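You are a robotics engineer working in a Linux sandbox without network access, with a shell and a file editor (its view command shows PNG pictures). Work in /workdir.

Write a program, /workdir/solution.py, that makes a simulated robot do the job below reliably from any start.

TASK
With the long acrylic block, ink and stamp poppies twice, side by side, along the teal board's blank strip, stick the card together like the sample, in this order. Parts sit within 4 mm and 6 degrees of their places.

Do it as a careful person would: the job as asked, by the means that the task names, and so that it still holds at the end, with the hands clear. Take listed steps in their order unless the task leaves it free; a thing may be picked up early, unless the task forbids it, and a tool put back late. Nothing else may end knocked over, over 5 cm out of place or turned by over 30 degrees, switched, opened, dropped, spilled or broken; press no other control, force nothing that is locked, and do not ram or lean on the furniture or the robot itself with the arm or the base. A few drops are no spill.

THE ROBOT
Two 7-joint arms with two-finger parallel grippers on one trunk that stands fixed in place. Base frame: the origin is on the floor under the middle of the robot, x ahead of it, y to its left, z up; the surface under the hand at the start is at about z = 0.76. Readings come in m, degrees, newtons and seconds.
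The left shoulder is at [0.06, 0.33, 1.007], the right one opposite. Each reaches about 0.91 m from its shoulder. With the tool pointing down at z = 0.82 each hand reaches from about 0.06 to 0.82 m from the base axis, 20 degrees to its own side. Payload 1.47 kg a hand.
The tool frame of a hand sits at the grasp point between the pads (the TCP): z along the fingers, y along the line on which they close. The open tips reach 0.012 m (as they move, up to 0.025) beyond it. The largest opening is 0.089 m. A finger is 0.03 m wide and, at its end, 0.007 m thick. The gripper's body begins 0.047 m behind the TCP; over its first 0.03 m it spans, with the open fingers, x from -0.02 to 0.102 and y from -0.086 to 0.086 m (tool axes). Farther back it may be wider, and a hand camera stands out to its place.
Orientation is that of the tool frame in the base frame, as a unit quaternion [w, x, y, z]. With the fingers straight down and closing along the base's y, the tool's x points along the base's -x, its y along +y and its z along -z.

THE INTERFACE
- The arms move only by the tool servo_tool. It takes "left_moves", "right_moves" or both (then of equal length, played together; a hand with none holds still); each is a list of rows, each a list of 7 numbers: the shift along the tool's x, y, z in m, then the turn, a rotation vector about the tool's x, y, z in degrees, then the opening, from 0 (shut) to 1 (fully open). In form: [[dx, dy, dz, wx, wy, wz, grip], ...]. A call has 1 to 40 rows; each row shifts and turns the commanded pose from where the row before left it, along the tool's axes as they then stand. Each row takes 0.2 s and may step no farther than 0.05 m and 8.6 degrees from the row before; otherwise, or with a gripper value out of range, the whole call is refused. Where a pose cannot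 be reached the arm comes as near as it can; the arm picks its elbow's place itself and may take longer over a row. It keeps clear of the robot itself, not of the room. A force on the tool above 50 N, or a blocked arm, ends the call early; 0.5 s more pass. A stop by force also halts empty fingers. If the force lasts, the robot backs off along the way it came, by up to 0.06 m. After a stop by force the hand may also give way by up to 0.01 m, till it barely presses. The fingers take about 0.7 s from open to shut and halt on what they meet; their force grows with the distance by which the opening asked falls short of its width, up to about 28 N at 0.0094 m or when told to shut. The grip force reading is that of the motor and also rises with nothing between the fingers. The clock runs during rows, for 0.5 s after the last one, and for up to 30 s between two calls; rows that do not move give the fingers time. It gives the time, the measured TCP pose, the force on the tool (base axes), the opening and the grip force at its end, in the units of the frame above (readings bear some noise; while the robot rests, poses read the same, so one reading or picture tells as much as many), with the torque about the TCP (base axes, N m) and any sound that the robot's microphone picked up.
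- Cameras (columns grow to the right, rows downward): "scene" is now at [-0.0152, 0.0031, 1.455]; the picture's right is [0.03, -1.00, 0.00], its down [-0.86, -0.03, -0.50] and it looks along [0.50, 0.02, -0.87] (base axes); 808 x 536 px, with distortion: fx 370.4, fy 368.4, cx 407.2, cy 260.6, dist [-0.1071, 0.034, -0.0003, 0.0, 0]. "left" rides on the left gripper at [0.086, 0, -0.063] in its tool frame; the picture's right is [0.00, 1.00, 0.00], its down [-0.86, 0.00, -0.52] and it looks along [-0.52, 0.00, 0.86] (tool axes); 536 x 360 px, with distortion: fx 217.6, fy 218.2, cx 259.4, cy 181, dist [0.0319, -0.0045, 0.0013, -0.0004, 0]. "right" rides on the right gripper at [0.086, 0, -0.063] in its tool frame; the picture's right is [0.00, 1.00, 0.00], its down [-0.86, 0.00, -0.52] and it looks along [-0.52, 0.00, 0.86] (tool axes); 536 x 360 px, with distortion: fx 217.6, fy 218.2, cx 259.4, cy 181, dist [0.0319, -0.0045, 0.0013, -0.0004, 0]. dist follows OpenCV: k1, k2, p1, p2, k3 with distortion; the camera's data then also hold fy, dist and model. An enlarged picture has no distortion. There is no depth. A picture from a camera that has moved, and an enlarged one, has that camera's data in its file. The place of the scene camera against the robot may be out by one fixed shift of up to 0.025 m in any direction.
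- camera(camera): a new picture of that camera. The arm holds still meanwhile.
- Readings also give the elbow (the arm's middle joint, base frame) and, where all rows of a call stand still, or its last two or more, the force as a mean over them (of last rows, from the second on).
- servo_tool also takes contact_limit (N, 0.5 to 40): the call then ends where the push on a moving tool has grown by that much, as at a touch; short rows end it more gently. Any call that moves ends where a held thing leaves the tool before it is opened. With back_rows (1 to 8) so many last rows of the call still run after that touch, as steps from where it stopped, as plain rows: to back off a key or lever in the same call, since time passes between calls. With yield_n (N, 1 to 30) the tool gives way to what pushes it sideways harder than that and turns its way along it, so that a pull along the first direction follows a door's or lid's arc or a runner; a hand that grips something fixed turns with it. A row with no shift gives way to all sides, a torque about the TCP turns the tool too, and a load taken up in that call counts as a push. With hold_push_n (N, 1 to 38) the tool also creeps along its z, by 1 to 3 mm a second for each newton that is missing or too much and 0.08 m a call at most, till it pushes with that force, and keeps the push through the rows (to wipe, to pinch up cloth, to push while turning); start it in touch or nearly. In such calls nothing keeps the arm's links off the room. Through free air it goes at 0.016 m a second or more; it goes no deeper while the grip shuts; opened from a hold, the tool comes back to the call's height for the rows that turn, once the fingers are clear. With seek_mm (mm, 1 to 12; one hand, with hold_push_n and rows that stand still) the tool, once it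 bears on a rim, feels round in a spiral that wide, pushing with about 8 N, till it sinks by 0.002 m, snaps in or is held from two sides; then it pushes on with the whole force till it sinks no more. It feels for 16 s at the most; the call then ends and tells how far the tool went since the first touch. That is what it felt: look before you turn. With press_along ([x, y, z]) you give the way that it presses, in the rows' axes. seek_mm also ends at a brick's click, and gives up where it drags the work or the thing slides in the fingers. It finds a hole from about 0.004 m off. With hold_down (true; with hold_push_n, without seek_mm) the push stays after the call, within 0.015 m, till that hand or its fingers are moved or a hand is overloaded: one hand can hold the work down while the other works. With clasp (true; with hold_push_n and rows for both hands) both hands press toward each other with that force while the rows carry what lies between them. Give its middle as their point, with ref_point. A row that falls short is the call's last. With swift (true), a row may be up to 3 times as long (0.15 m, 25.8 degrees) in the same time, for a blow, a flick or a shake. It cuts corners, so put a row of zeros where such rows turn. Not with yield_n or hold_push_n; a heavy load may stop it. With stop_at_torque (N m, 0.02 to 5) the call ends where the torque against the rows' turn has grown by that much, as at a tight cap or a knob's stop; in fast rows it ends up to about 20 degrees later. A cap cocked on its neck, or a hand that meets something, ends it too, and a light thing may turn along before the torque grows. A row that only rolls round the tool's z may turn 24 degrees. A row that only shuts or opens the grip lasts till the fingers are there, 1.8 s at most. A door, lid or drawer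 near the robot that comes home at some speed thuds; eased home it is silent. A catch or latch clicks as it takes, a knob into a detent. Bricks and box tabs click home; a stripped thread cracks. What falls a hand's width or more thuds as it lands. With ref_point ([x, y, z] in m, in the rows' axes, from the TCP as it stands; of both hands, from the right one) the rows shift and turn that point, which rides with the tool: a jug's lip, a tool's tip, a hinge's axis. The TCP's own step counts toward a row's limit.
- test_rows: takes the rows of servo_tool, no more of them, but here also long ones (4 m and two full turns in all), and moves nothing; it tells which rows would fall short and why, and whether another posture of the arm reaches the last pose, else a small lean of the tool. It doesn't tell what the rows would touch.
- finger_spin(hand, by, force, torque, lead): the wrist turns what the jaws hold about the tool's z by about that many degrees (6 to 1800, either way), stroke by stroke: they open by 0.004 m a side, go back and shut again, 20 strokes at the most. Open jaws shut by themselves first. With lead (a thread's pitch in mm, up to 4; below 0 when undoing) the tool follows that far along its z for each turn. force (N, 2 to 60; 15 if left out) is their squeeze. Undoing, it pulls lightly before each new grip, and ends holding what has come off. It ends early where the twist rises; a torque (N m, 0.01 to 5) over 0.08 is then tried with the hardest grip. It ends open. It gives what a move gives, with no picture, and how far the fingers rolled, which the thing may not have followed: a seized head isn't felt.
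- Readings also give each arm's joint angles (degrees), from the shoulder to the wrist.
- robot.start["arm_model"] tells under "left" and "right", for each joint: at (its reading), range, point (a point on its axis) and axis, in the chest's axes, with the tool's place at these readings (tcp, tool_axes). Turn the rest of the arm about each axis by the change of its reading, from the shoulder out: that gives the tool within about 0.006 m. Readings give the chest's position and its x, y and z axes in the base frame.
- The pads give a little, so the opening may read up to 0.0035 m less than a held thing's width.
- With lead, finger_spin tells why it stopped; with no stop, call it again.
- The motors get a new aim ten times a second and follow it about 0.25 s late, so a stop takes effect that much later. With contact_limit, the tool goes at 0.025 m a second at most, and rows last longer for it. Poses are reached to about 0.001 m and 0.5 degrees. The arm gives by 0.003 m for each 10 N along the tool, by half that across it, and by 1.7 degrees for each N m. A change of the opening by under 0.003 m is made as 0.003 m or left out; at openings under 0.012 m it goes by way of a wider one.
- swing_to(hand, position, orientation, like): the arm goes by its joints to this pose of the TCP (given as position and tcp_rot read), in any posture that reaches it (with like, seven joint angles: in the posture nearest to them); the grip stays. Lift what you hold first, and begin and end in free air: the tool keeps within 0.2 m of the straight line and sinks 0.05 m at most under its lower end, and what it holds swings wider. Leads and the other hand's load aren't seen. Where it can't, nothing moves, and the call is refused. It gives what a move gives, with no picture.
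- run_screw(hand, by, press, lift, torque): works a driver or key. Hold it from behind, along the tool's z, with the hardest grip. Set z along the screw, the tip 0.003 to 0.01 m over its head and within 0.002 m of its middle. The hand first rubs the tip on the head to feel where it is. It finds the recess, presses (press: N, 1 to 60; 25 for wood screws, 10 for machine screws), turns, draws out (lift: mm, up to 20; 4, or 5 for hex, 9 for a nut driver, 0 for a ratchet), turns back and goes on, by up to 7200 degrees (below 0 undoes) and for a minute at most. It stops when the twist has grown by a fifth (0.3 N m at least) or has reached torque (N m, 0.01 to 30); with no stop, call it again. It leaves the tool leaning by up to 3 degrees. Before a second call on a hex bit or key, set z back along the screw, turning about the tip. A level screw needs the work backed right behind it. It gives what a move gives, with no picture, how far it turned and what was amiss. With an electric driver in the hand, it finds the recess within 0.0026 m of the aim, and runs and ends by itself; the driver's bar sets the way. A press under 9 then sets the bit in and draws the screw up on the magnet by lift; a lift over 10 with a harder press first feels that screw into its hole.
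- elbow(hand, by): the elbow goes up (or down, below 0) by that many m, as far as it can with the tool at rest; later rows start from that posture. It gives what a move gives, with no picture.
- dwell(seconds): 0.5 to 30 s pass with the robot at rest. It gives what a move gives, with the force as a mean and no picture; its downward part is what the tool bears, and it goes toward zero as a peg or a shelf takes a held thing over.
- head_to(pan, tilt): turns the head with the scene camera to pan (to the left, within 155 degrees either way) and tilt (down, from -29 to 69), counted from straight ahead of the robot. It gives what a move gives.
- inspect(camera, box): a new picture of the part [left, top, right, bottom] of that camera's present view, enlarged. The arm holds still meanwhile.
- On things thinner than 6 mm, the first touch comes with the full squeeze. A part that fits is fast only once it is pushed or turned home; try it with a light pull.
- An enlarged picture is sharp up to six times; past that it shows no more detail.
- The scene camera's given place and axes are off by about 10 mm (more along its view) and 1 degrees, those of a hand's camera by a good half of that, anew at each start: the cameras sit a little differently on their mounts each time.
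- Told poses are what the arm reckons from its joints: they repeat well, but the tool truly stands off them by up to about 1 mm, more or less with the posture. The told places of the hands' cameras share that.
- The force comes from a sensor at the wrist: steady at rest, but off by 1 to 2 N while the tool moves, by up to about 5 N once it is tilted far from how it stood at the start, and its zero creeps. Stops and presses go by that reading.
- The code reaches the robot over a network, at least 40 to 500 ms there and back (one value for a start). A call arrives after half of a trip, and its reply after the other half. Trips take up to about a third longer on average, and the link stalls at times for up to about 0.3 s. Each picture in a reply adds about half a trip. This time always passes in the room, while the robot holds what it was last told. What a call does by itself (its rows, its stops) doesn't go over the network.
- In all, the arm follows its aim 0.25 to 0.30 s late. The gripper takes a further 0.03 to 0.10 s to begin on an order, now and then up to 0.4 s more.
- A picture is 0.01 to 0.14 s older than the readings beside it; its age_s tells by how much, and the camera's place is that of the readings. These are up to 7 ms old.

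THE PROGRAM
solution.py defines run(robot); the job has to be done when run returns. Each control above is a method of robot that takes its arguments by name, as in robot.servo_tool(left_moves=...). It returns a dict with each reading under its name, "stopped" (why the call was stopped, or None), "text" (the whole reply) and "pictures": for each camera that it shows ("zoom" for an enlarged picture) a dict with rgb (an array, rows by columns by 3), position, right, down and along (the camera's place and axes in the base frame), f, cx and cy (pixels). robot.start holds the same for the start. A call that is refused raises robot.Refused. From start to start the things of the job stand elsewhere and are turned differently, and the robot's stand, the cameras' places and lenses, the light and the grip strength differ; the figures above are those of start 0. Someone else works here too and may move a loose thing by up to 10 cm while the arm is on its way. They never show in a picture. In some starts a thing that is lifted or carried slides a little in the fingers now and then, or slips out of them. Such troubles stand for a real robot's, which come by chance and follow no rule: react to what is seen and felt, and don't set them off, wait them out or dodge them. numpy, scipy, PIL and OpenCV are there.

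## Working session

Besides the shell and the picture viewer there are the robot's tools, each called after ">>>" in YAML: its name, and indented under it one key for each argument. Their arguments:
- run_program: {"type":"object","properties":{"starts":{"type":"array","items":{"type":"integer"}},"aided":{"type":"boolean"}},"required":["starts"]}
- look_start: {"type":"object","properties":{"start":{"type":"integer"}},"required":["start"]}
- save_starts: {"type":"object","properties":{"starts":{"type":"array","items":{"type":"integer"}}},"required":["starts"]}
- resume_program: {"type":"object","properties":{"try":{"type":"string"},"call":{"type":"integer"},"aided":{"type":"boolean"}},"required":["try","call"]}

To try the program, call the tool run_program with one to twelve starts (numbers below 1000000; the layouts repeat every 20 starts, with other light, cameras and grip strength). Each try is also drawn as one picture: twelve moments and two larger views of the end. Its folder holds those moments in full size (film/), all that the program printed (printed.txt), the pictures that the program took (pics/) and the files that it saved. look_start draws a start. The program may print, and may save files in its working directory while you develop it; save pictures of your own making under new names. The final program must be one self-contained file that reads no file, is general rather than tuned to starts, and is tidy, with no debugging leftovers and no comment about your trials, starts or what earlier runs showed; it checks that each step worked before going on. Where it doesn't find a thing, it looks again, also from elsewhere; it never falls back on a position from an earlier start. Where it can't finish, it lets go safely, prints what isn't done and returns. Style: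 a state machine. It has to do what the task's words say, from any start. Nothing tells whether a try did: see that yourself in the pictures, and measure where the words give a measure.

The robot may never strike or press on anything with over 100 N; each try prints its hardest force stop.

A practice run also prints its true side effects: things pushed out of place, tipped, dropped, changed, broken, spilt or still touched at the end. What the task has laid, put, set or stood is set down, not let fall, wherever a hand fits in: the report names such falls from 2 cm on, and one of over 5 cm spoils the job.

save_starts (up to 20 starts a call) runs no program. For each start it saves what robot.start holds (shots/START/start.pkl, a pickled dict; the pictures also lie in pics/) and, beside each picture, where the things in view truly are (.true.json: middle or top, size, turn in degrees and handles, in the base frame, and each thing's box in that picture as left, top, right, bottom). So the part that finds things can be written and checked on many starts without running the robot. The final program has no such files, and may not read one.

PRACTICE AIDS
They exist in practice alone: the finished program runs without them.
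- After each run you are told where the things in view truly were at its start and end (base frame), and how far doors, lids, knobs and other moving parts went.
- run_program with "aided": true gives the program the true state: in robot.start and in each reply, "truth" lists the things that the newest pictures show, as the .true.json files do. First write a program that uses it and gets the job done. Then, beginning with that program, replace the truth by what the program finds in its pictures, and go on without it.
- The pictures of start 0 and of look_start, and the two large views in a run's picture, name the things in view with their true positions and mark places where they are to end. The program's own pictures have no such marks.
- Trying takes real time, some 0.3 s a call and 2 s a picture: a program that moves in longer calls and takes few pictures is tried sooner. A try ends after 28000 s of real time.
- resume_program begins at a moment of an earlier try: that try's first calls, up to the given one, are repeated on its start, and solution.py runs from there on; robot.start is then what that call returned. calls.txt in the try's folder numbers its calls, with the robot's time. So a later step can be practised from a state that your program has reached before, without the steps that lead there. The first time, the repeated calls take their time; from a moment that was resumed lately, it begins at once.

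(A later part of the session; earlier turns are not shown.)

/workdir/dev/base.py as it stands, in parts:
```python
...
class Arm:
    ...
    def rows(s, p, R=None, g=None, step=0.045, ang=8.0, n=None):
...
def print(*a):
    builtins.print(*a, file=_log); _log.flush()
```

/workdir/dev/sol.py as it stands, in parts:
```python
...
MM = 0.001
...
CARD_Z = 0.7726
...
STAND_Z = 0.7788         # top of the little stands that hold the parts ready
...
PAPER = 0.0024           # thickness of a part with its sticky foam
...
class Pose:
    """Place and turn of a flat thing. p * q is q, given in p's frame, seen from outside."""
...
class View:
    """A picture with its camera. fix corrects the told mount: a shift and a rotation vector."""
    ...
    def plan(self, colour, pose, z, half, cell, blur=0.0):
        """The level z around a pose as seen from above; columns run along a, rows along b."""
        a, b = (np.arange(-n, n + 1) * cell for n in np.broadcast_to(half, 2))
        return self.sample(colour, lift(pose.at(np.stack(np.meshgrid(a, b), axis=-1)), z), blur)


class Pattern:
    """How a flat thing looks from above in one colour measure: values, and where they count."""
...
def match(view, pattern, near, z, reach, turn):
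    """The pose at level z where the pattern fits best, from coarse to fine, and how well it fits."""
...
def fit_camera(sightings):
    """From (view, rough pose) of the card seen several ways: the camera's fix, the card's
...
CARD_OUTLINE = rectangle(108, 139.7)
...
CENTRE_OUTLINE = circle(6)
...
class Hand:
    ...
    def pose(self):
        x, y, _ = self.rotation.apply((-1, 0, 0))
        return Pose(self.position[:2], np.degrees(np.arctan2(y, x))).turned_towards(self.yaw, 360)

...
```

>>> run_program:
  starts: [40,41,42]

```text
start 40: the program ran to its end; ended at 708 s after 556 calls; force stops 0; side effects: none; picture: runs/068_start40/film.png
truly, at the start (base frame, m): long acrylic block middle [0.509, -0.301, 0.772], turned 161.0 degrees; blank strip middle [0.287, -0.112, 0.78], turned -90.0 degrees; red dotted border middle [0.365, -0.112, 0.78], turned -90.0 degrees; red dotted border middle [0.407, -0.112, 0.78], turned -90.0 degrees; green banner middle [0.403, 0.22, 0.78], turned -90.0 degrees; red paper poppy middle [0.343, 0.258, 0.78], turned -90.0 degrees; orange paper poppy middle [0.343, 0.186, 0.78], turned -90.0 degrees; black poppy centre middle [0.279, 0.258, 0.781], turned -90.0 degrees; black poppy centre middle [0.279, 0.186, 0.781], turned -90.0 degrees; sample card easel middle [0.404, 0.06, 0.831], turned -90.0 degrees; black ink pad middle [0.371, -0.318, 0.769], turned 0.0 degrees; cream card base middle [0.295, 0.06, 0.772], turned -90.0 degrees; teal layout board middle [0.335, 0.06, 0.769], turned -90.0 degrees; poppy field cling stamp middle [0.509, -0.301, 0.762], turned -19.0 degrees
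truly, at the end (base frame, m): long acrylic block middle [0.509, -0.302, 0.772], turned 161.0 degrees; blank strip middle [0.308, 0.061, 0.774], turned -89.0 degrees; red dotted border middle [0.271, 0.06, 0.774], turned -89.0 degrees; red dotted border middle [0.342, 0.059, 0.774], turned -89.0 degrees; green banner middle [0.253, 0.091, 0.774], turned -90.0 degrees; red paper poppy middle [0.252, 0.039, 0.774], turned -89.0 degrees; orange paper poppy middle [0.253, 0.008, 0.774], turned -91.0 degrees; black poppy centre middle [0.253, 0.037, 0.777], turned -89.0 degrees; black poppy centre middle [0.254, 0.008, 0.777], turned -90.0 degrees; stamp cleaner spray trigger middle [0.498, -0.62, 0.94], turned to -0.0 degrees (shut 0.0, open 20.0); stamp cleaner spray middle [0.525, -0.635, 0.872], turned -30.0 degrees; black ink pad middle [0.37, -0.317, 0.769], turned 0.0 degrees; stamp scrub pad middle [0.545, -0.5, 0.767], turned -93.0 degrees; plate of the stamping platform middle [0.576, 0.62, 0.775], turned to -0.2 degrees (shut 0.0, open 108.0); butterfly cling stamp middle [0.58, 0.62, 0.77], turned 90.0 degrees; poppy field cling stamp middle [0.509, -0.301, 0.762], turned -19.0 degrees
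truly, parts that move: plate of the stamping platform turns from 0 (shut) to 108 (open) degrees: -0.2 at the start, -0.2 to -0.2 on the way, -0.2 at the end; stamp cleaner spray trigger turns from 0 (shut) to 20 (open) degrees: -0 at the start, -0 to -0 on the way, -0 at the end; poppy stamp case lid turns from 0 (shut) to 184 (open) degrees: -0 at the start, -0 to -0 on the way, -0 at the end
The card is stamped and stuck together.

start 41: the program ran to its end; ended at 641 s after 547 calls; force stops 0; side effects: none; picture: runs/068_start41/film.png
truly, at the start (base frame, m): long acrylic block middle [0.522, -0.349, 0.772], turned -148.0 degrees; blank strip middle [0.287, -0.162, 0.78], turned -90.0 degrees; red dotted border middle [0.365, -0.162, 0.78], turned -90.0 degrees; red dotted border middle [0.407, -0.162, 0.78], turned -90.0 degrees; green banner middle [0.403, 0.17, 0.78], turned -90.0 degrees; red paper poppy middle [0.343, 0.208, 0.78], turned -90.0 degrees; orange paper poppy middle [0.343, 0.136, 0.78], turned -90.0 degrees; black poppy centre middle [0.279, 0.208, 0.781], turned -90.0 degrees; black poppy centre middle [0.279, 0.136, 0.781], turned -90.0 degrees; sample card easel middle [0.404, 0.01, 0.831], turned -90.0 degrees; teal layout board middle [0.335, 0.01, 0.769], turned -90.0 degrees; cream card base middle [0.295, 0.01, 0.772], turned -90.0 degrees; black ink pad middle [0.349, -0.322, 0.769], turned -10.0 degrees; poppy field cling stamp middle [0.521, -0.349, 0.762], turned 32.0 degrees; grid paper middle [0.636, 0.048, 0.763], its own corners [[0.497, 0.264, 0.763], [0.496, -0.168, 0.763], [0.775, -0.169, 0.763], [0.776, 0.263, 0.763]], 100% lying open; white card strip middle [0.652, 0.045, 0.765], its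 own corners [[0.625, 0.116, 0.766], [0.622, -0.024, 0.765], [0.679, -0.025, 0.765], [0.682, 0.114, 0.766]], 100% lying open
truly, at the end (base frame, m): long acrylic block middle [0.522, -0.348, 0.772], turned -148.0 degrees; blank strip middle [0.309, 0.011, 0.774], turned -91.0 degrees; red dotted border middle [0.273, 0.01, 0.774], turned -91.0 degrees; red dotted border middle [0.345, 0.01, 0.774], turned -91.0 degrees; green banner middle [0.254, 0.042, 0.774], turned -90.0 degrees; red paper poppy middle [0.254, -0.012, 0.774], turned -90.0 degrees; orange paper poppy middle [0.252, -0.043, 0.774], turned -90.0 degrees; black poppy centre middle [0.256, -0.012, 0.777], turned -90.0 degrees; black poppy centre middle [0.254, -0.043, 0.777], turned -90.0 degrees; stamp cleaner spray trigger middle [0.498, -0.67, 0.94], turned to -0.0 degrees (shut 0.0, open 20.0); stamp cleaner spray middle [0.525, -0.685, 0.872], turned -30.0 degrees; black ink pad middle [0.35, -0.321, 0.769], turned -10.0 degrees; stamp scrub pad middle [0.545, -0.55, 0.767], turned -93.0 degrees; plate of the stamping platform middle [0.576, 0.57, 0.775], turned to -0.2 degrees (shut 0.0, open 108.0); poppy field cling stamp middle [0.522, -0.348, 0.762], turned 32.0 degrees; butterfly cling stamp middle [0.58, 0.57, 0.77], turned 90.0 degrees
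truly, parts that move: plate of the stamping platform turns from 0 (shut) to 108 (open) degrees: -0.2 at the start, -0.2 to -0.2 on the way, -0.2 at the end; stamp cleaner spray trigger turns from 0 (shut) to 20 (open) degrees: -0 at the start, -0 to -0 on the way, -0 at the end; poppy stamp case lid turns from 0 (shut) to 184 (open) degrees: -0 at the start, -0 to -0 on the way, -0 at the end
The card is stamped and stuck together.

start 42: the program ran to its end; ended at 1346 s after 959 calls; force stops 0; side effects: none; picture: runs/068_start42/film.png
truly, at the start (base frame, m): long acrylic block middle [0.487, -0.389, 0.772], turned -11.0 degrees; blank strip middle [0.287, -0.212, 0.78], turned -90.0 degrees; red dotted border middle [0.365, -0.212, 0.78], turned -90.0 degrees; red dotted border middle [0.407, -0.212, 0.78], turned -90.0 degrees; green banner middle [0.403, 0.12, 0.78], turned -90.0 degrees; red paper poppy middle [0.343, 0.158, 0.78], turned -90.0 degrees; orange paper poppy middle [0.343, 0.086, 0.78], turned -90.0 degrees; black poppy centre middle [0.279, 0.158, 0.781], turned -90.0 degrees; black poppy centre middle [0.279, 0.086, 0.781], turned -90.0 degrees; sample card easel middle [0.404, -0.04, 0.831], turned -90.0 degrees; teal layout board middle [0.335, -0.04, 0.769], turned -90.0 degrees; poppy field cling stamp middle [0.488, -0.389, 0.762], turned 169.0 degrees; cream card base middle [0.295, -0.04, 0.772], turned -90.0 degrees; black ink pad middle [0.324, -0.401, 0.769], turned -6.0 degrees; grid paper middle [0.636, -0.002, 0.763], its own corners [[0.497, 0.214, 0.763], [0.496, -0.218, 0.763], [0.775, -0.219, 0.763], [0.776, 0.213, 0.763]], 100% lying open; white card strip middle [0.652, -0.005, 0.765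], its own corners [[0.625, 0.066, 0.766], [0.622, -0.074, 0.765], [0.679, -0.075, 0.765], [0.682, 0.064, 0.766]], 100% lying open
truly, at the end (base frame, m): long acrylic block middle [0.487, -0.389, 0.772], turned -11.0 degrees; blank strip middle [0.311, -0.039, 0.774], turned -90.0 degrees; red dotted border middle [0.274, -0.039, 0.774], turned -90.0 degrees; red dotted border middle [0.346, -0.04, 0.774], turned -90.0 degrees; green banner middle [0.256, -0.007, 0.774], turned -90.0 degrees; red paper poppy middle [0.255, -0.061, 0.774], turned -91.0 degrees; orange paper poppy middle [0.257, -0.093, 0.774], turned -93.0 degrees; black poppy centre middle [0.258, -0.061, 0.777], turned -90.0 degrees; black poppy centre middle [0.259, -0.093, 0.777], turned -91.0 degrees; stamp cleaner spray trigger middle [0.498, -0.72, 0.94], turned to -0.0 degrees (shut 0.0, open 20.0); black ink pad middle [0.325, -0.4, 0.769], turned -4.0 degrees; poppy field cling stamp middle [0.487, -0.39, 0.762], turned 169.0 degrees; plate of the stamping platform middle [0.576, 0.52, 0.775], turned to -0.2 degrees (shut 0.0, open 108.0); stamp cleaner spray middle [0.525, -0.735, 0.872], turned -30.0 degrees; stamp scrub pad middle [0.545, -0.6, 0.767], turned -93.0 degrees; butterfly cling stamp middle [0.58, 0.52, 0.77], turned 90.0 degrees
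truly, parts that move: plate of the stamping platform turns from 0 (shut) to 108 (open) degrees: -0.2 at the start, -0.2 to -0.2 on the way, -0.2 at the end; stamp cleaner spray trigger turns from 0 (shut) to 20 (open) degrees: -0 at the start, -0 to -0 on the way, -0 at the end; poppy stamp case lid turns from 0 (shut) to 184 (open) degrees: -0 at the start, -0 to -0 on the way, -0 at the end
find: the orange poppy's centre is not seen clearly
pick: the fingers landed on something at the red poppy's centre
pick: the fingers landed on something at the red poppy's centre
find: the red poppy's centre is not seen clearly
find: the red poppy's centre is not seen clearly
find: the red poppy's centre is not seen clearly
find: the red poppy's centre is not seen clearly
pick: the fingers landed on something at the red poppy's centre
pick: the fingers landed on something at the red poppy's centre
pick: the fingers landed on something at the red poppy's centre
Not done: the red poppy's centre is not stuck on; the orange poppy's centre is stuck off its place.
```

```bash
cd /workdir; grep PROBE runs/067_start10/log.txt
```

```text
PROBE lower border after pressing lower border BOND 18 1.9
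PROBE lower border after pressing upper border BOND 19 1.7
PROBE lower border after laying orange poppy BOND 12 1.0
PROBE lower border after pressing orange poppy BOND 15 1.3
PROBE lower border after laying red poppy BOND 16 2.4
PROBE lower border after pressing red poppy BOND 15 1.6
PROBE lower border after laying banner BOND 17 2.4
PROBE lower border after pressing banner BOND 15 2.1
PROBE lower border after pressing orange poppy's centre BOND 14 1.0
PROBE lower border after pressing red poppy's centre BOND 17 1.5
PROBE upper border end BOND 19 2.0
```

View /workdir/runs/068_start42/film.png

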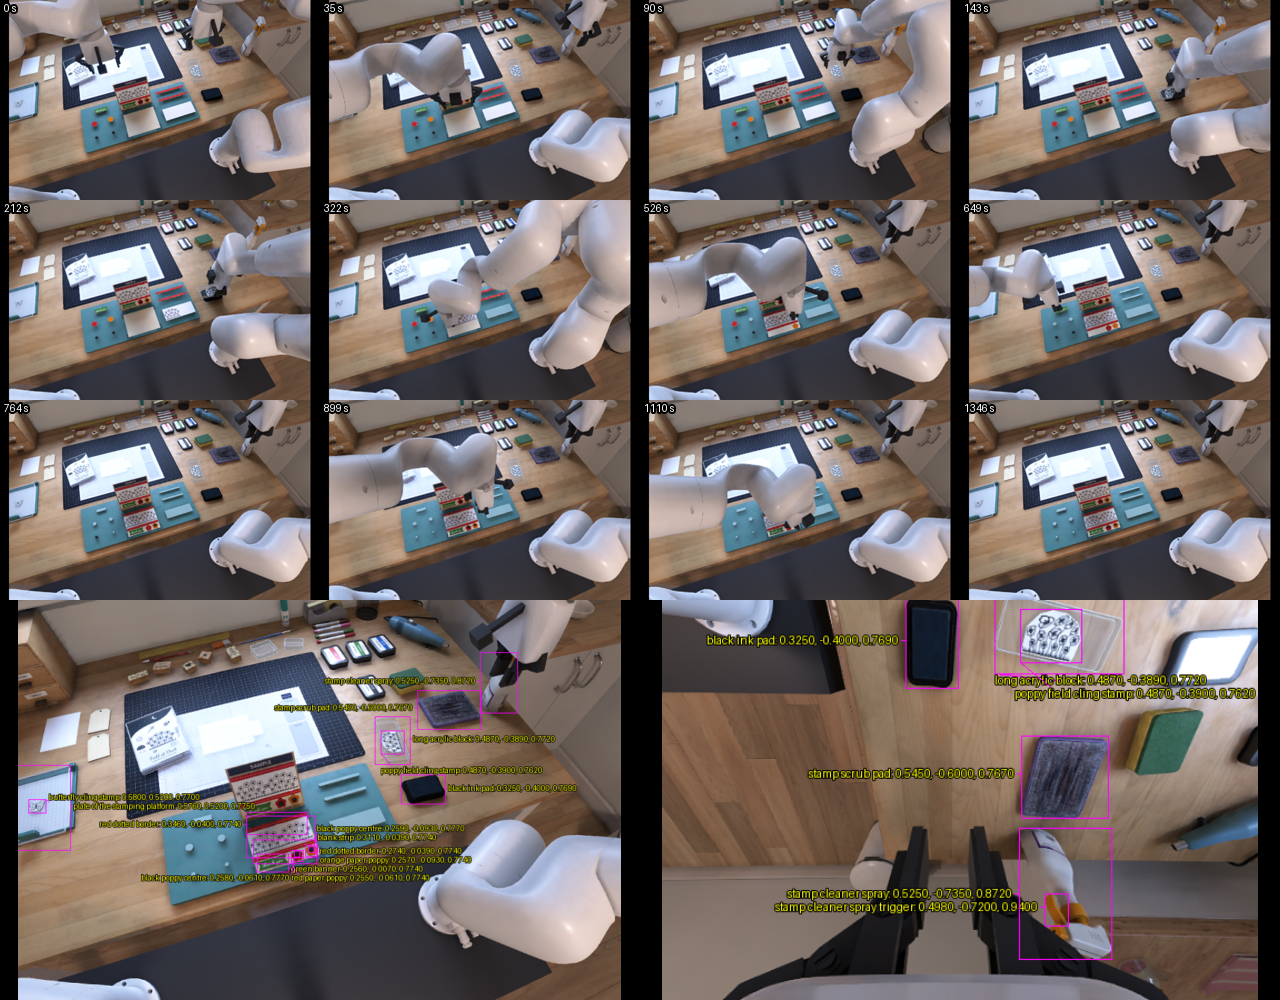

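```bash
cd /workdir/runs/068_start42; ls; ls pics | wc -l; cat printed.txt; head -c 1500 calls.txt; echo; grep -n "camera\|inspect" calls.txt | tail -130 | awk '{print $1,$2,$3,$4,$5}' | head -5
```

```text
calls.txt
film
film.png
pics
printed.txt
solution.py
492
find: the orange poppy's centre is not seen clearly
pick: the fingers landed on something at the red poppy's centre
pick: the fingers landed on something at the red poppy's centre
find: the red poppy's centre is not seen clearly
find: the red poppy's centre is not seen clearly
find: the red poppy's centre is not seen clearly
find: the red poppy's centre is not seen clearly
pick: the fingers landed on something at the red poppy's centre
pick: the fingers landed on something at the red poppy's centre
pick: the fingers landed on something at the red poppy's centre
Not done: the red poppy's centre is not stuck on; the orange poppy's centre is stuck off its place.
1 2.9 s servo_tool
2 5.2 s swing_to
3 6.8 s servo_tool
4 8.8 s swing_to
5 9.1 s camera
6 9.7 s camera
7 10.0 s inspect
8 11.6 s camera
9 12.0 s inspect
10 17.5 s servo_tool
11 17.8 s camera
12 20.1 s servo_tool
13 22.3 s servo_tool
14 23.2 s servo_tool
15 25.2 s servo_tool
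16 26.4 s servo_tool
17 26.6 s camera
18 28.4 s servo_tool
19 29.6 s servo_tool
20 29.9 s camera
21 31.2 s servo_tool
22 34.6 s servo_tool
23 34.9 s camera
24 36.2 s servo_tool
25 41.8 s servo_tool
26 42.1 s camera
27 43.6 s servo_tool
28 46.1 s servo_tool
29 48.2 s swing_to
30 51.9 s servo_tool
31 52.2 s camera
32 54.6 s servo_tool
33 56.8 s servo_tool
34 57.8 s servo_tool
35 59.0 s servo_tool
36 60.1 s servo_tool
37 60.4 s camera
38 62.2 s servo_tool
39 63.4 s servo_tool
40 63.6 s camera
41 65.0 s servo_tool
42 68.4 s servo_tool
43 68.7 s camera
44 70.0 s servo_tool
45 75.6 s servo_tool
46 75.9 s camera
47 77.3 s servo_tool
48 81.5 s servo_tool
49 81.7 s camera
50 83.4 s servo_tool
51 83.6 s camera
52 85.6 s servo_tool
53 90.0 s servo_tool
54 90.2 s camera
55 91.7 s servo_tool
56 92.9 s servo_tool
57 93.1 s camera
58 94.4 s servo_tool
59 95.8 s servo_tool
60 96.1 s camera
61 99.6 s servo_tool
62 99.9 s camera
63 101.3 s servo_tool
64 102.3 s servo_tool
65 103.3 s servo_tool
66 104.3 s servo_tool
67 105.3 s servo_tool
68 106.9 s servo_tool
69 108.8 s servo_tool
70 109.1 s camera
71 111.2 s servo_tool
72 114.4 s servo_tool
73 114.7 s camera
74 116.5 s servo_tool
75 116.7 s camera
76 119.8 s servo_tool
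77 12
543:543 732.4 s camera 
545:545 734.1 s camera 
548:548 737.0 s camera 
551:551 740.2 s camera 
553:553 742.2 s camera 
```

```bash
cd /workdir/runs/068_start42; cat ../../dev/pics.py; grep -n "camera\|inspect" calls.txt | awk -F'[: ]' '{n++; if ($3>640 && $3<860) printf "%d:call%d@%s ", n, $2, $3}'; echo; ls pics | sed -n '190,200p'; sed -n 480,600p calls.txt | awk '{printf "%s:%s ", $1, substr($4,1,3)}'
```

```text
import sys,glob,cv2,numpy as np,os
d=sys.argv[1]; calls=[int(x) for x in sys.argv[2].split(',')]; w=int(sys.argv[3]) if len(sys.argv)>3 else 536; cols=int(sys.argv[4]) if len(sys.argv)>4 else 3
ims=[]
for c in calls:
    f=sorted(glob.glob(f'{d}/pics/*.png'),key=lambda f:int(os.path.basename(f).split('_')[0]))[c+2]; im=cv2.imread(f); s=min(w/im.shape[1],w*0.672/im.shape[0])
    im=cv2.resize(im,None,fx=s,fy=s,interpolation=cv2.INTER_AREA); o=np.zeros((int(w*0.672)+1,w+1,3),np.uint8); o[:im.shape[0],:im.shape[1]]=im
    cv2.putText(o,str(c),(4,16),0,0.55,(0,255,255),2); ims.append(o)
while len(ims)%cols and len(ims)>cols: ims.append(ims[0]*0)
cv2.imwrite('/tmp/a.png',np.vstack([np.hstack(ims[i:i+cols]) for i in range(0,len(ims),cols)]))
101:call476@648.9 102:call484@657.2 103:call489@663.2 104:call501@681.0 105:call506@686.0 106:call508@691.5 107:call510@693.2 108:call513@696.4 109:call516@700.5 110:call524@708.7 111:call529@714.6 112:call537@722.9 113:call541@726.8 114:call543@732.4 115:call545@734.1 116:call548@737.0 117:call551@740.2 118:call553@742.2 119:call555@745.2 120:call558@748.2 121:call561@751.7 122:call564@754.9 123:call566@756.9 124:call568@759.4 125:call571@763.7 126:call572@764.0 127:call574@769.6 128:call577@772.8 129:call580@776.3 130:call583@781.8 131:call586@784.8 132:call589@788.3 133:call592@792.6 134:call595@795.6 135:call598@799.1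 136:call600@801.1 137:call602@803.8 138:call605@809.0 139:call606@809.3 140:call608@815.6 141:call611@819.0 142:call613@821.4 143:call616@826.8 144:call619@829.8 145:call622@833.4 146:call625@837.4 147:call628@840.8 148:call631@844.3 149:call634@849.7 150:call642@857.8 
464_left.png
469_left.json
469_left.png
471_left.json
471_left.png
474_left.json
474_left.png
478_left.json
478_left.png
481_left.json
481_left.png
480:ser 481:ser 482:ser 483:ser 484:cam 485:ser 486:ser 487:ser 488:ser 489:cam 490:ser 491:ser 492:ser 493:ser 494:ser 495:ser 496:ser 497:ser 498:ser 499:ser 500:ser 501:cam 502:ser 503:ser 504:ser 505:ser 506:cam 507:ser 508:cam 509:ser 510:cam 511:ser 512:ser 513:cam 514:ser 515:ser 516:cam 517:ser 518:ser 519:ser 520:ser 521:ser 522:ser 523:ser 524:cam 525:ser 526:ser 527:ser 528:ser 529:cam 530:ser 531:ser 532:ser 533:ser 534:ser 535:ser 536:ser 537:cam 538:ser 539:ser 540:ser 541:cam 542:ser 543:cam 544:ser 545:cam 546:ser 547:ser 548:cam 549:ser 550:ser 551:cam 552:ser 553:cam 554:ser 555:cam 556:ser 557:ser 558:cam 559:ser 560:ser 561:cam 562:ser 563:ser 564:cam 565:ser 566:cam 567:ser 568:cam 569:ser 570:swi 571:cam 572:ins 573:ser 574:cam 575:ser 576:ser 577:cam 578:ser 579:ser 580:cam 581:ser 582:ser 583:cam 584:ser 585:ser 586:cam 587:ser 588:ser 589:cam 590:ser 591:ser 592:cam 593:ser 594:ser 595:cam 596:ser 597:ser 598:cam 599:ser 600:cam 
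```

```bash
cd /workdir; python3 dev/pics.py runs/068_start42 107,108,109,110,111,112,113,114,115,116,117,118 400 3
```

```text
(no output)
```

View /tmp/a.png

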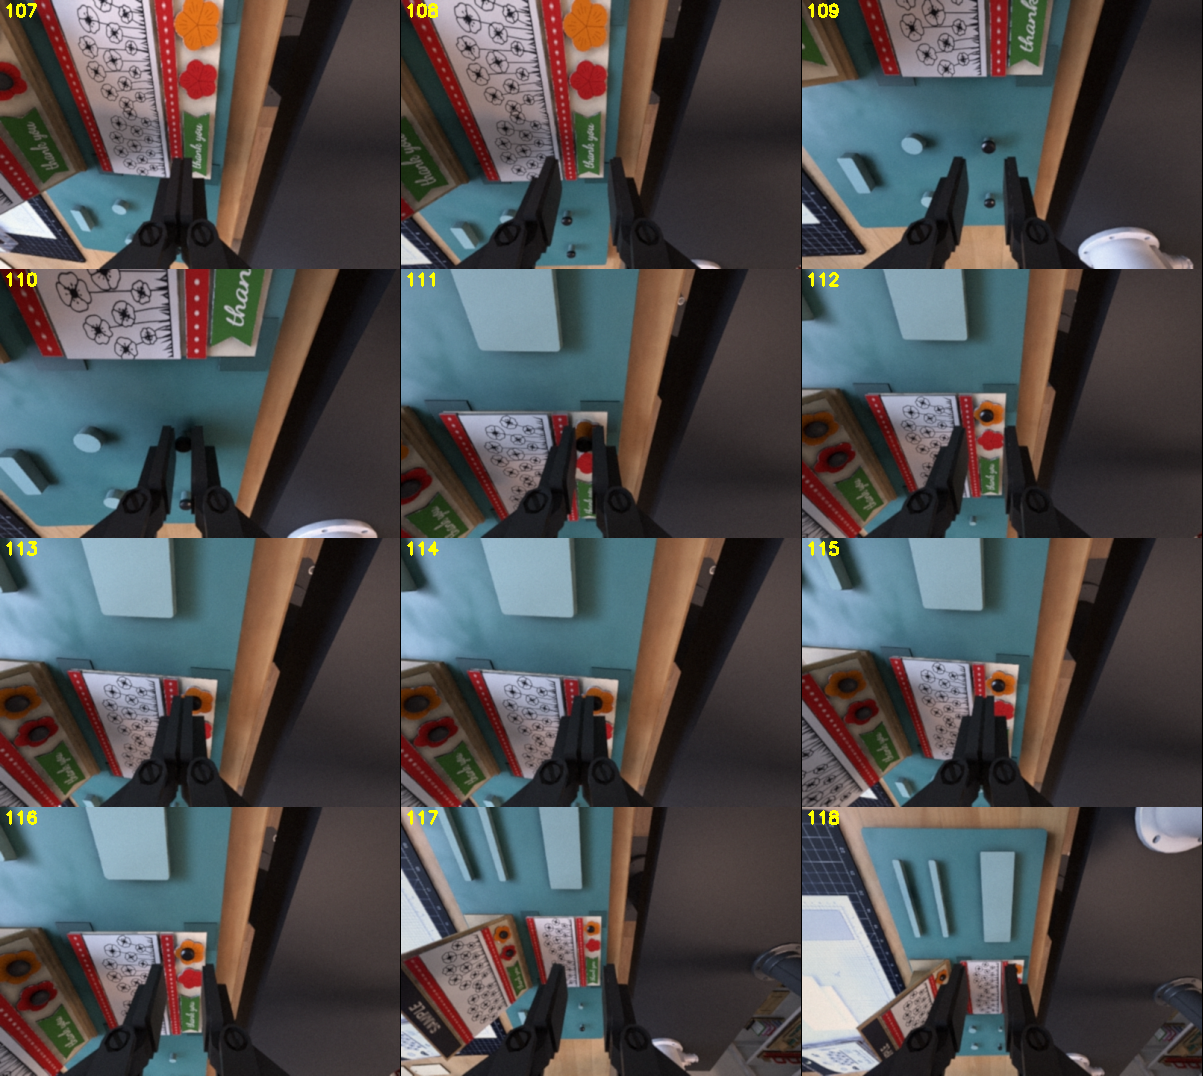

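```bash
cd /workdir/dev; cat > /tmp/t1.py <<'E'
import sys,glob,os,json,cv2,numpy as np
sys.path.insert(0,'/workdir/dev')
from sol import *
def load(d,c):
    f=sorted(glob.glob(f'{d}/pics/*.png'),key=lambda f:int(os.path.basename(f).split('_')[0]))[c+2]
    p=json.load(open(f[:-4]+'.json')); p['rgb']=cv2.imread(f)[...,::-1].copy(); return p
if __name__=='__main__':
    d='/workdir/runs/068_start42'
    pat=Pattern(black,CENTRE_OUTLINE,3*MM,least=0.67); rows=[[],[]]
    for c,xy,z in ((109,(0.279,0.086),STAND_Z),(112,(0.259,-0.093),CARD_Z+PAPER),(115,(0.259,-0.093),CARD_Z+PAPER),(116,(0.259,-0.093),CARD_Z+PAPER),(117,(0.259,-0.093),CARD_Z+PAPER),(120,(0.259,-0.093),CARD_Z+PAPER),(122,(0.259,-0.093),CARD_Z+PAPER),(123,(0.259,-0.093),CARD_Z+PAPER)):
        p=load(d,c); v=View(p); pose,q=match(v,pat,Pose(xy),z+PAPER,0.008,0); print(c,pose.xy,round(q,2))
        rgb=np.dstack([v.plan(lambda r,k=k:r[...,k],pose,z+PAPER,75,0.2*MM)[0] for k in range(3)]); m=v.plan(black,pose,z+PAPER,75,0.2*MM)[0]
        rows[0].append(rgb[...,::-1]); rows[1].append(np.dstack([m*255]*3))
    cv2.imwrite('/tmp/a.png',np.vstack([np.hstack(r) for r in rows]).astype(np.uint8))
E
python3 /tmp/t1.py
```

```text
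109 [0.2882  0.08315] 0.78
112 [ 0.267 -0.094] 0.76
115 [ 0.266  -0.0934] 0.76
116 [ 0.2666 -0.094 ] 0.74
117 [ 0.2678  -0.09345] 0.46
120 [ 0.2636  -0.09715] 0.63
122 [ 0.2656 -0.097 ] 0.58
123 [ 0.26475 -0.097  ] 0.53
```

View /tmp/a.png

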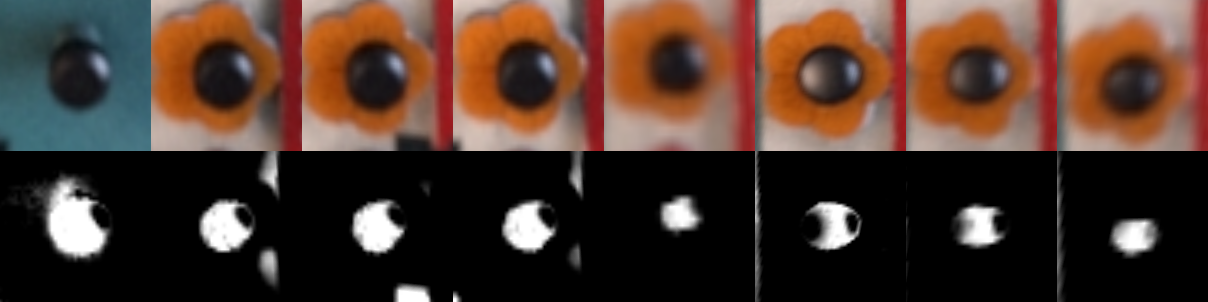

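```bash
cd /workdir; python3 dev/pics.py runs/068_start42 126,129,132,135,140,143,146,149,150,151,152,153,154,155,156,157 320 4; for d in runs/*; do n=$(ls $d/pics 2>/dev/null | wc -l); [ $n -gt 0 ] && echo -n "$(basename $d):$n "; done
```

```text
013_start0:2 065_start10:274 065_start15:278 065_start16:294 065_start17:280 066_start10:4 067_start10:162 068_start40:244 068_start41:242 068_start42:492 
```

View /tmp/a.png

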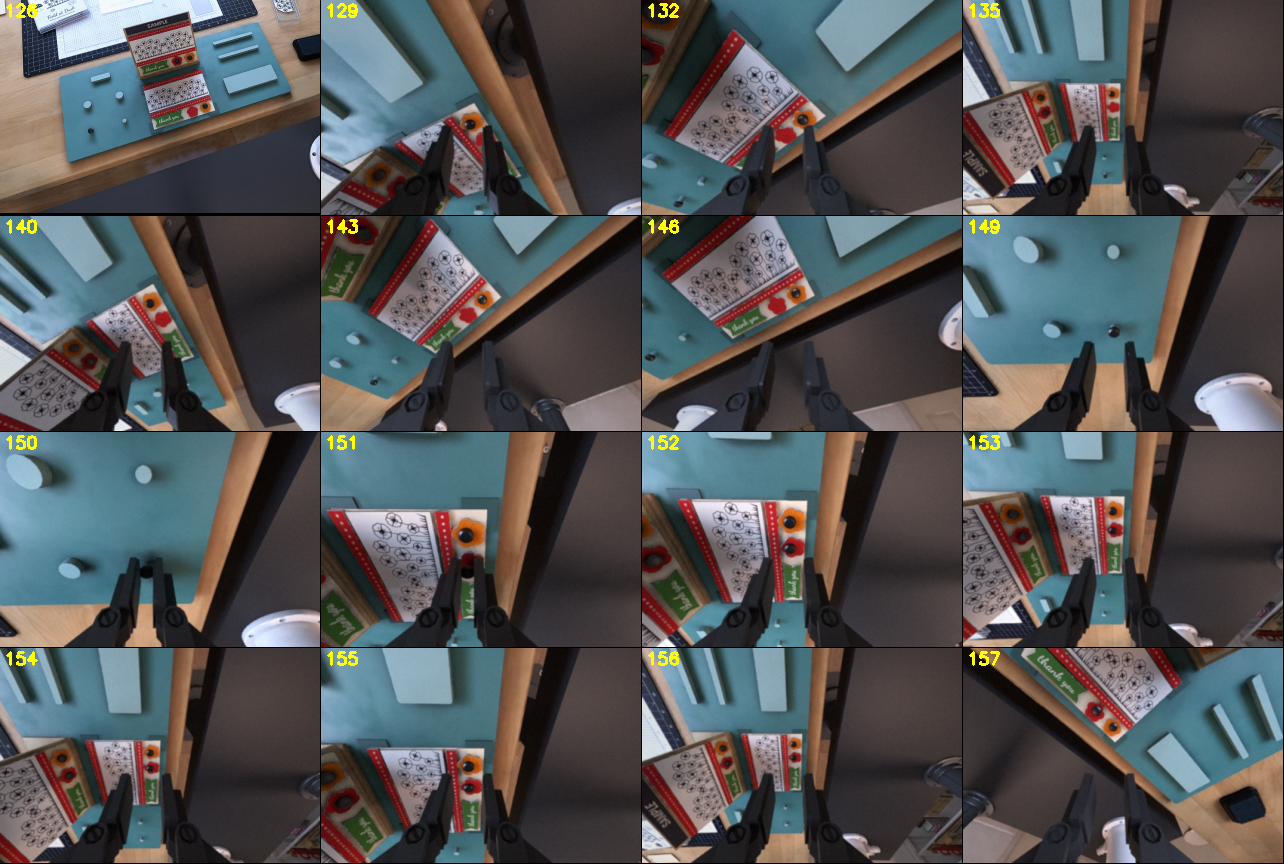

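```bash
cd /workdir; cat > /tmp/q.py <<'E'
import glob,re,collections,numpy as np
Q=collections.defaultdict(list)
for f in sorted(glob.glob('/workdir/runs/0[4-6]*/log.txt')):
    run=f.split('/')[3]
    for l in open(f):
        m=re.match(r"\s+see (.*?) (\(.*?\)) q ([\d.]+) near (\(.*?\)) base ([\d.]+)",l)
        if m:
            a=eval(m[2]);b=eval(m[4])
            if np.hypot(a[0]-b[0],a[1]-b[1])<4: Q[(m[1],'stand' if float(m[5])>778 else 'low')].append((float(m[3]),run))
for k,v in sorted(Q.items()):
    q=np.array([x[0] for x in v]); print(k,len(q),np.round(np.percentile(q,[0,5,25,50]),2), sorted(v)[:2])
E
python3 /tmp/q.py; ls shots | wc -l
```

```text
('acrylic block', 'low') 128 [0.46 0.5  0.7  0.75] [(0.46, '040_start0'), (0.47, '065_start15')]
('acrylic block', 'stand') 8 [0.6  0.61 0.65 0.69] [(0.6, '040_start4'), (0.62, '040_start4')]
('banner', 'low') 54 [0.9  0.91 0.93 0.94] [(0.9, '056_start13'), (0.9, '056_start13')]
('banner', 'stand') 40 [0.91 0.91 0.94 0.95] [(0.91, '056_start11'), (0.91, '065_start16')]
('ink pad', 'low') 67 [0.7  0.74 0.79 0.84] [(0.7, '040_start5'), (0.71, '040_start5')]
('lower border', 'low') 121 [0.93 0.94 0.96 0.97] [(0.93, '043_start10'), (0.94, '043_start10')]
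('lower border', 'stand') 68 [0.89 0.9  0.92 0.96] [(0.89, '043_start10'), (0.89, '043_start10')]
('orange poppy', 'low') 59 [0.82 0.88 0.91 0.92] [(0.82, '044_start12'), (0.83, '053_start12')]
('orange poppy', 'stand') 42 [0.78 0.85 0.87 0.9 ] [(0.78, '056_start13'), (0.84, '065_start16')]
("orange poppy's centre", 'low') 59 [0.74 0.75 0.79 0.81] [(0.74, '040_start1'), (0.75, '040_start1')]
("orange poppy's centre", 'stand') 40 [0.72 0.77 0.82 0.84] [(0.72, '056_start14'), (0.74, '040_start5')]
('red poppy', 'low') 103 [0.91 0.93 0.94 0.96] [(0.91, '040_start6'), (0.91, '056_start13')]
('red poppy', 'stand') 52 [0.85 0.89 0.91 0.93] [(0.85, '056_start13'), (0.88, '044_start12')]
("red poppy's centre", 'low') 48 [0.73 0.74 0.77 0.79] [(0.73, '056_start11'), (0.73, '056_start14')]
("red poppy's centre", 'stand') 43 [0.78 0.81 0.84 0.85] [(0.78, '056_start8'), (0.8, '040_start5')]
('strip', 'low') 401 [0.6  0.63 0.9  0.93] [(0.6, '043_start8'), (0.6, '043_start8')]
('strip', 'stand') 208 [0.6  0.71 0.76 0.83] [(0.6, '043_start8'), (0.6, '043_start8')]
('upper border', 'low') 64 [0.94 0.94 0.96 0.96] [(0.94, '040_start0'), (0.94, '040_start7')]
('upper border', 'stand') 41 [0.93 0.94 0.95 0.97] [(0.93, '056_start8'), (0.94, '040_start1')]
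40
```

```bash
cd /workdir/dev; cat > ds.py <<'E'
import sys,glob,os,json,cv2,numpy as np,pickle,re
sys.path.insert(0,'/workdir/dev')
from sol import *
def files(d): return sorted(glob.glob(f'{d}/pics/*.png'),key=lambda f:int(os.path.basename(f).split('_')[0]))
def load(d,c):
    f=files(d)[c+2]
    p=json.load(open(f[:-4]+'.json')); p['rgb']=cv2.imread(f)[...,::-1].copy(); p['name']=os.path.basename(f); return p
def cal(d,xy=None):
    if os.path.exists(d+'/cal.pkl'):
        c=pickle.load(open(d+'/cal.pkl','rb')); return c['left'][0],c['left'][1],Pose(*c['left'][2])
    idx=[i for i in range(1,20) if 'left' in load(d,i)['name']][1:5]
    pat=Pattern(pale, CARD_OUTLINE, 8 * MM, 0.5 * MM, least=0.45); s=[]
    for i in idx:
        v=View(load(d,i)); s.append((v,match(v,pat,Pose(xy),CARD_Z,0.05,10)[0]))
    fix,card,_=fit_camera(s); return fix,0.0,card
RUNS={'065_start10':None,'065_start15':None,'065_start16':None,'065_start17':None,'068_start40':(0.295,0.06),'068_start41':(0.295,0.01),'068_start42':(0.295,-0.04)}
if __name__=='__main__':
    out={}
    for r,xy in RUNS.items():
        d='/workdir/runs/'+r; out[r]=cal(d,xy); print(r,len(files(d))-3,np.round(out[r][0]*1000,1),out[r][2].xy)
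    pickle.dump({k:(v[0],v[1],(v[2].xy,v[2].yaw)) for k,v in out.items()},open('/tmp/cal.pkl','wb'))
E
python3 ds.py; grep -E "pic |^[A-Z]|see" ../runs/065_start10/log.txt | sed -n '/FIND orange poppy.s centre/,/FINISH/p' | cut -c1-110 | head -70
```

```text
065_start10 134 [ 0.6  0.3 -7.8  6.2  1.7  1.8] [ 0.34366553 -0.03874889]
065_start15 136 [  1.8  -1.4   0.4   7.2  -2.7 -13.3] [0.29486948 0.05957863]
065_start16 144 [  2.1  -4.1   5.7 -14.4  -5.   -3.5] [0.39168463 0.05954997]
065_start17 137 [-3.5  2.1 -3.9 -6.7  6.4  3.1] [0.39783807 0.00949224]
068_start40 119 [ 1.7  1.  11.  -3.   4.3  2.7] [0.29487647 0.05831372]
068_start41 118 [  3.8   4.2 -10.9  -5.7   9.3  -0.2] [0.29575393 0.00862961]
068_start42 243 [ 4.5  2.7 10.   0.4 13.6 -0.1] [ 0.29670948 -0.03962669]
FIND orange poppy's centre call 470 t 560.3 cpu 44
   pic 104 call 473
   see orange poppy's centre (328.1,87.6,-0.2) q 0.86 near (328.1,87.6,-0.2) base 778.8 card (-16.0,126.0,0.0)
PICK orange poppy's centre call 473 t 563.8 cpu 44
   pic 105 call 478
   see orange poppy's centre (327.2,87.8,-0.3) q 0.89 near (328.0,87.4,-0.3) base 778.8 card (-17.0,126.2,-0.1
LAY orange poppy's centre call 479 t 568.8 cpu 44
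   pic 106 call 483
FIND orange poppy's centre call 491 t 581.9 cpu 44
   pic 107 call 493
   see orange poppy's centre (304.0,-91.0,-0.5) q 0.81 near (303.1,-90.7,-0.5) base 775.0 card (-39.7,-52.6,-0
PRESS orange poppy's centre call 493 t 583.0 cpu 45
   pic 108 call 499
   pic 109 call 501
   pic 110 call 503
   see orange poppy's centre (304.2,-91.4,-0.5) q 0.82 near (304.0,-91.0,-0.5) base 775.0 card (-39.4,-53.1,-0
   see orange poppy's centre None q 0.37 near (304.0,-91.0,-0.5) base 802.7
FIND orange poppy's centre call 503 t 594.0 cpu 45
   pic 111 call 506
   see orange poppy's centre (304.2,-91.2,-0.5) q 0.81 near (304.0,-91.0,-0.5) base 775.0 card (-39.4,-52.9,-0
NEXT orange poppy's centre call 506 t 596.3 cpu 45
FIND red poppy's centre call 506 t 596.3 cpu 45
   pic 112 call 509
   see red poppy's centre (328.0,159.7,-0.1) q 0.86 near (328.3,159.5,-0.1) base 778.8 card (-16.2,198.3,0.0)
PICK red poppy's centre call 509 t 600.5 cpu 45
   pic 113 call 516
   see red poppy's centre (327.4,160.1,-0.3) q 0.89 near (327.8,159.5,-0.3) base 778.8 card (-16.9,198.6,-0.2)
LAY red poppy's centre call 517 t 607.9 cpu 45
   pic 114 call 521
FIND red poppy's centre call 529 t 619.8 cpu 45
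   pic 115 call 531
   see red poppy's centre (303.7,-60.8,0.2) q 0.78 near (303.1,-59.9,0.2) base 775.0 card (-39.8,-22.2,0.0)
PRESS red poppy's centre call 531 t 620.9 cpu 45
   pic 116 call 538
   pic 117 call 540
   pic 118 call 542
   see red poppy's centre (303.9,-60.8,0.2) q 0.80 near (303.7,-60.8,0.2) base 775.0 card (-39.7,-21.8,0.2)
   see red poppy's centre None q 0.17 near (303.7,-60.8,0.2) base 803.3
FIND red poppy's centre call 542 t 632.5 cpu 46
   pic 119 call 545
   see red poppy's centre (304.0,-60.5,0.2) q 0.80 near (303.7,-60.8,0.2) base 775.0 card (-39.6,-21.5,0.2)
NEXT red poppy's centre call 545 t 634.9 cpu 46
FINISH  call 545 t 634.9 cpu 46
```

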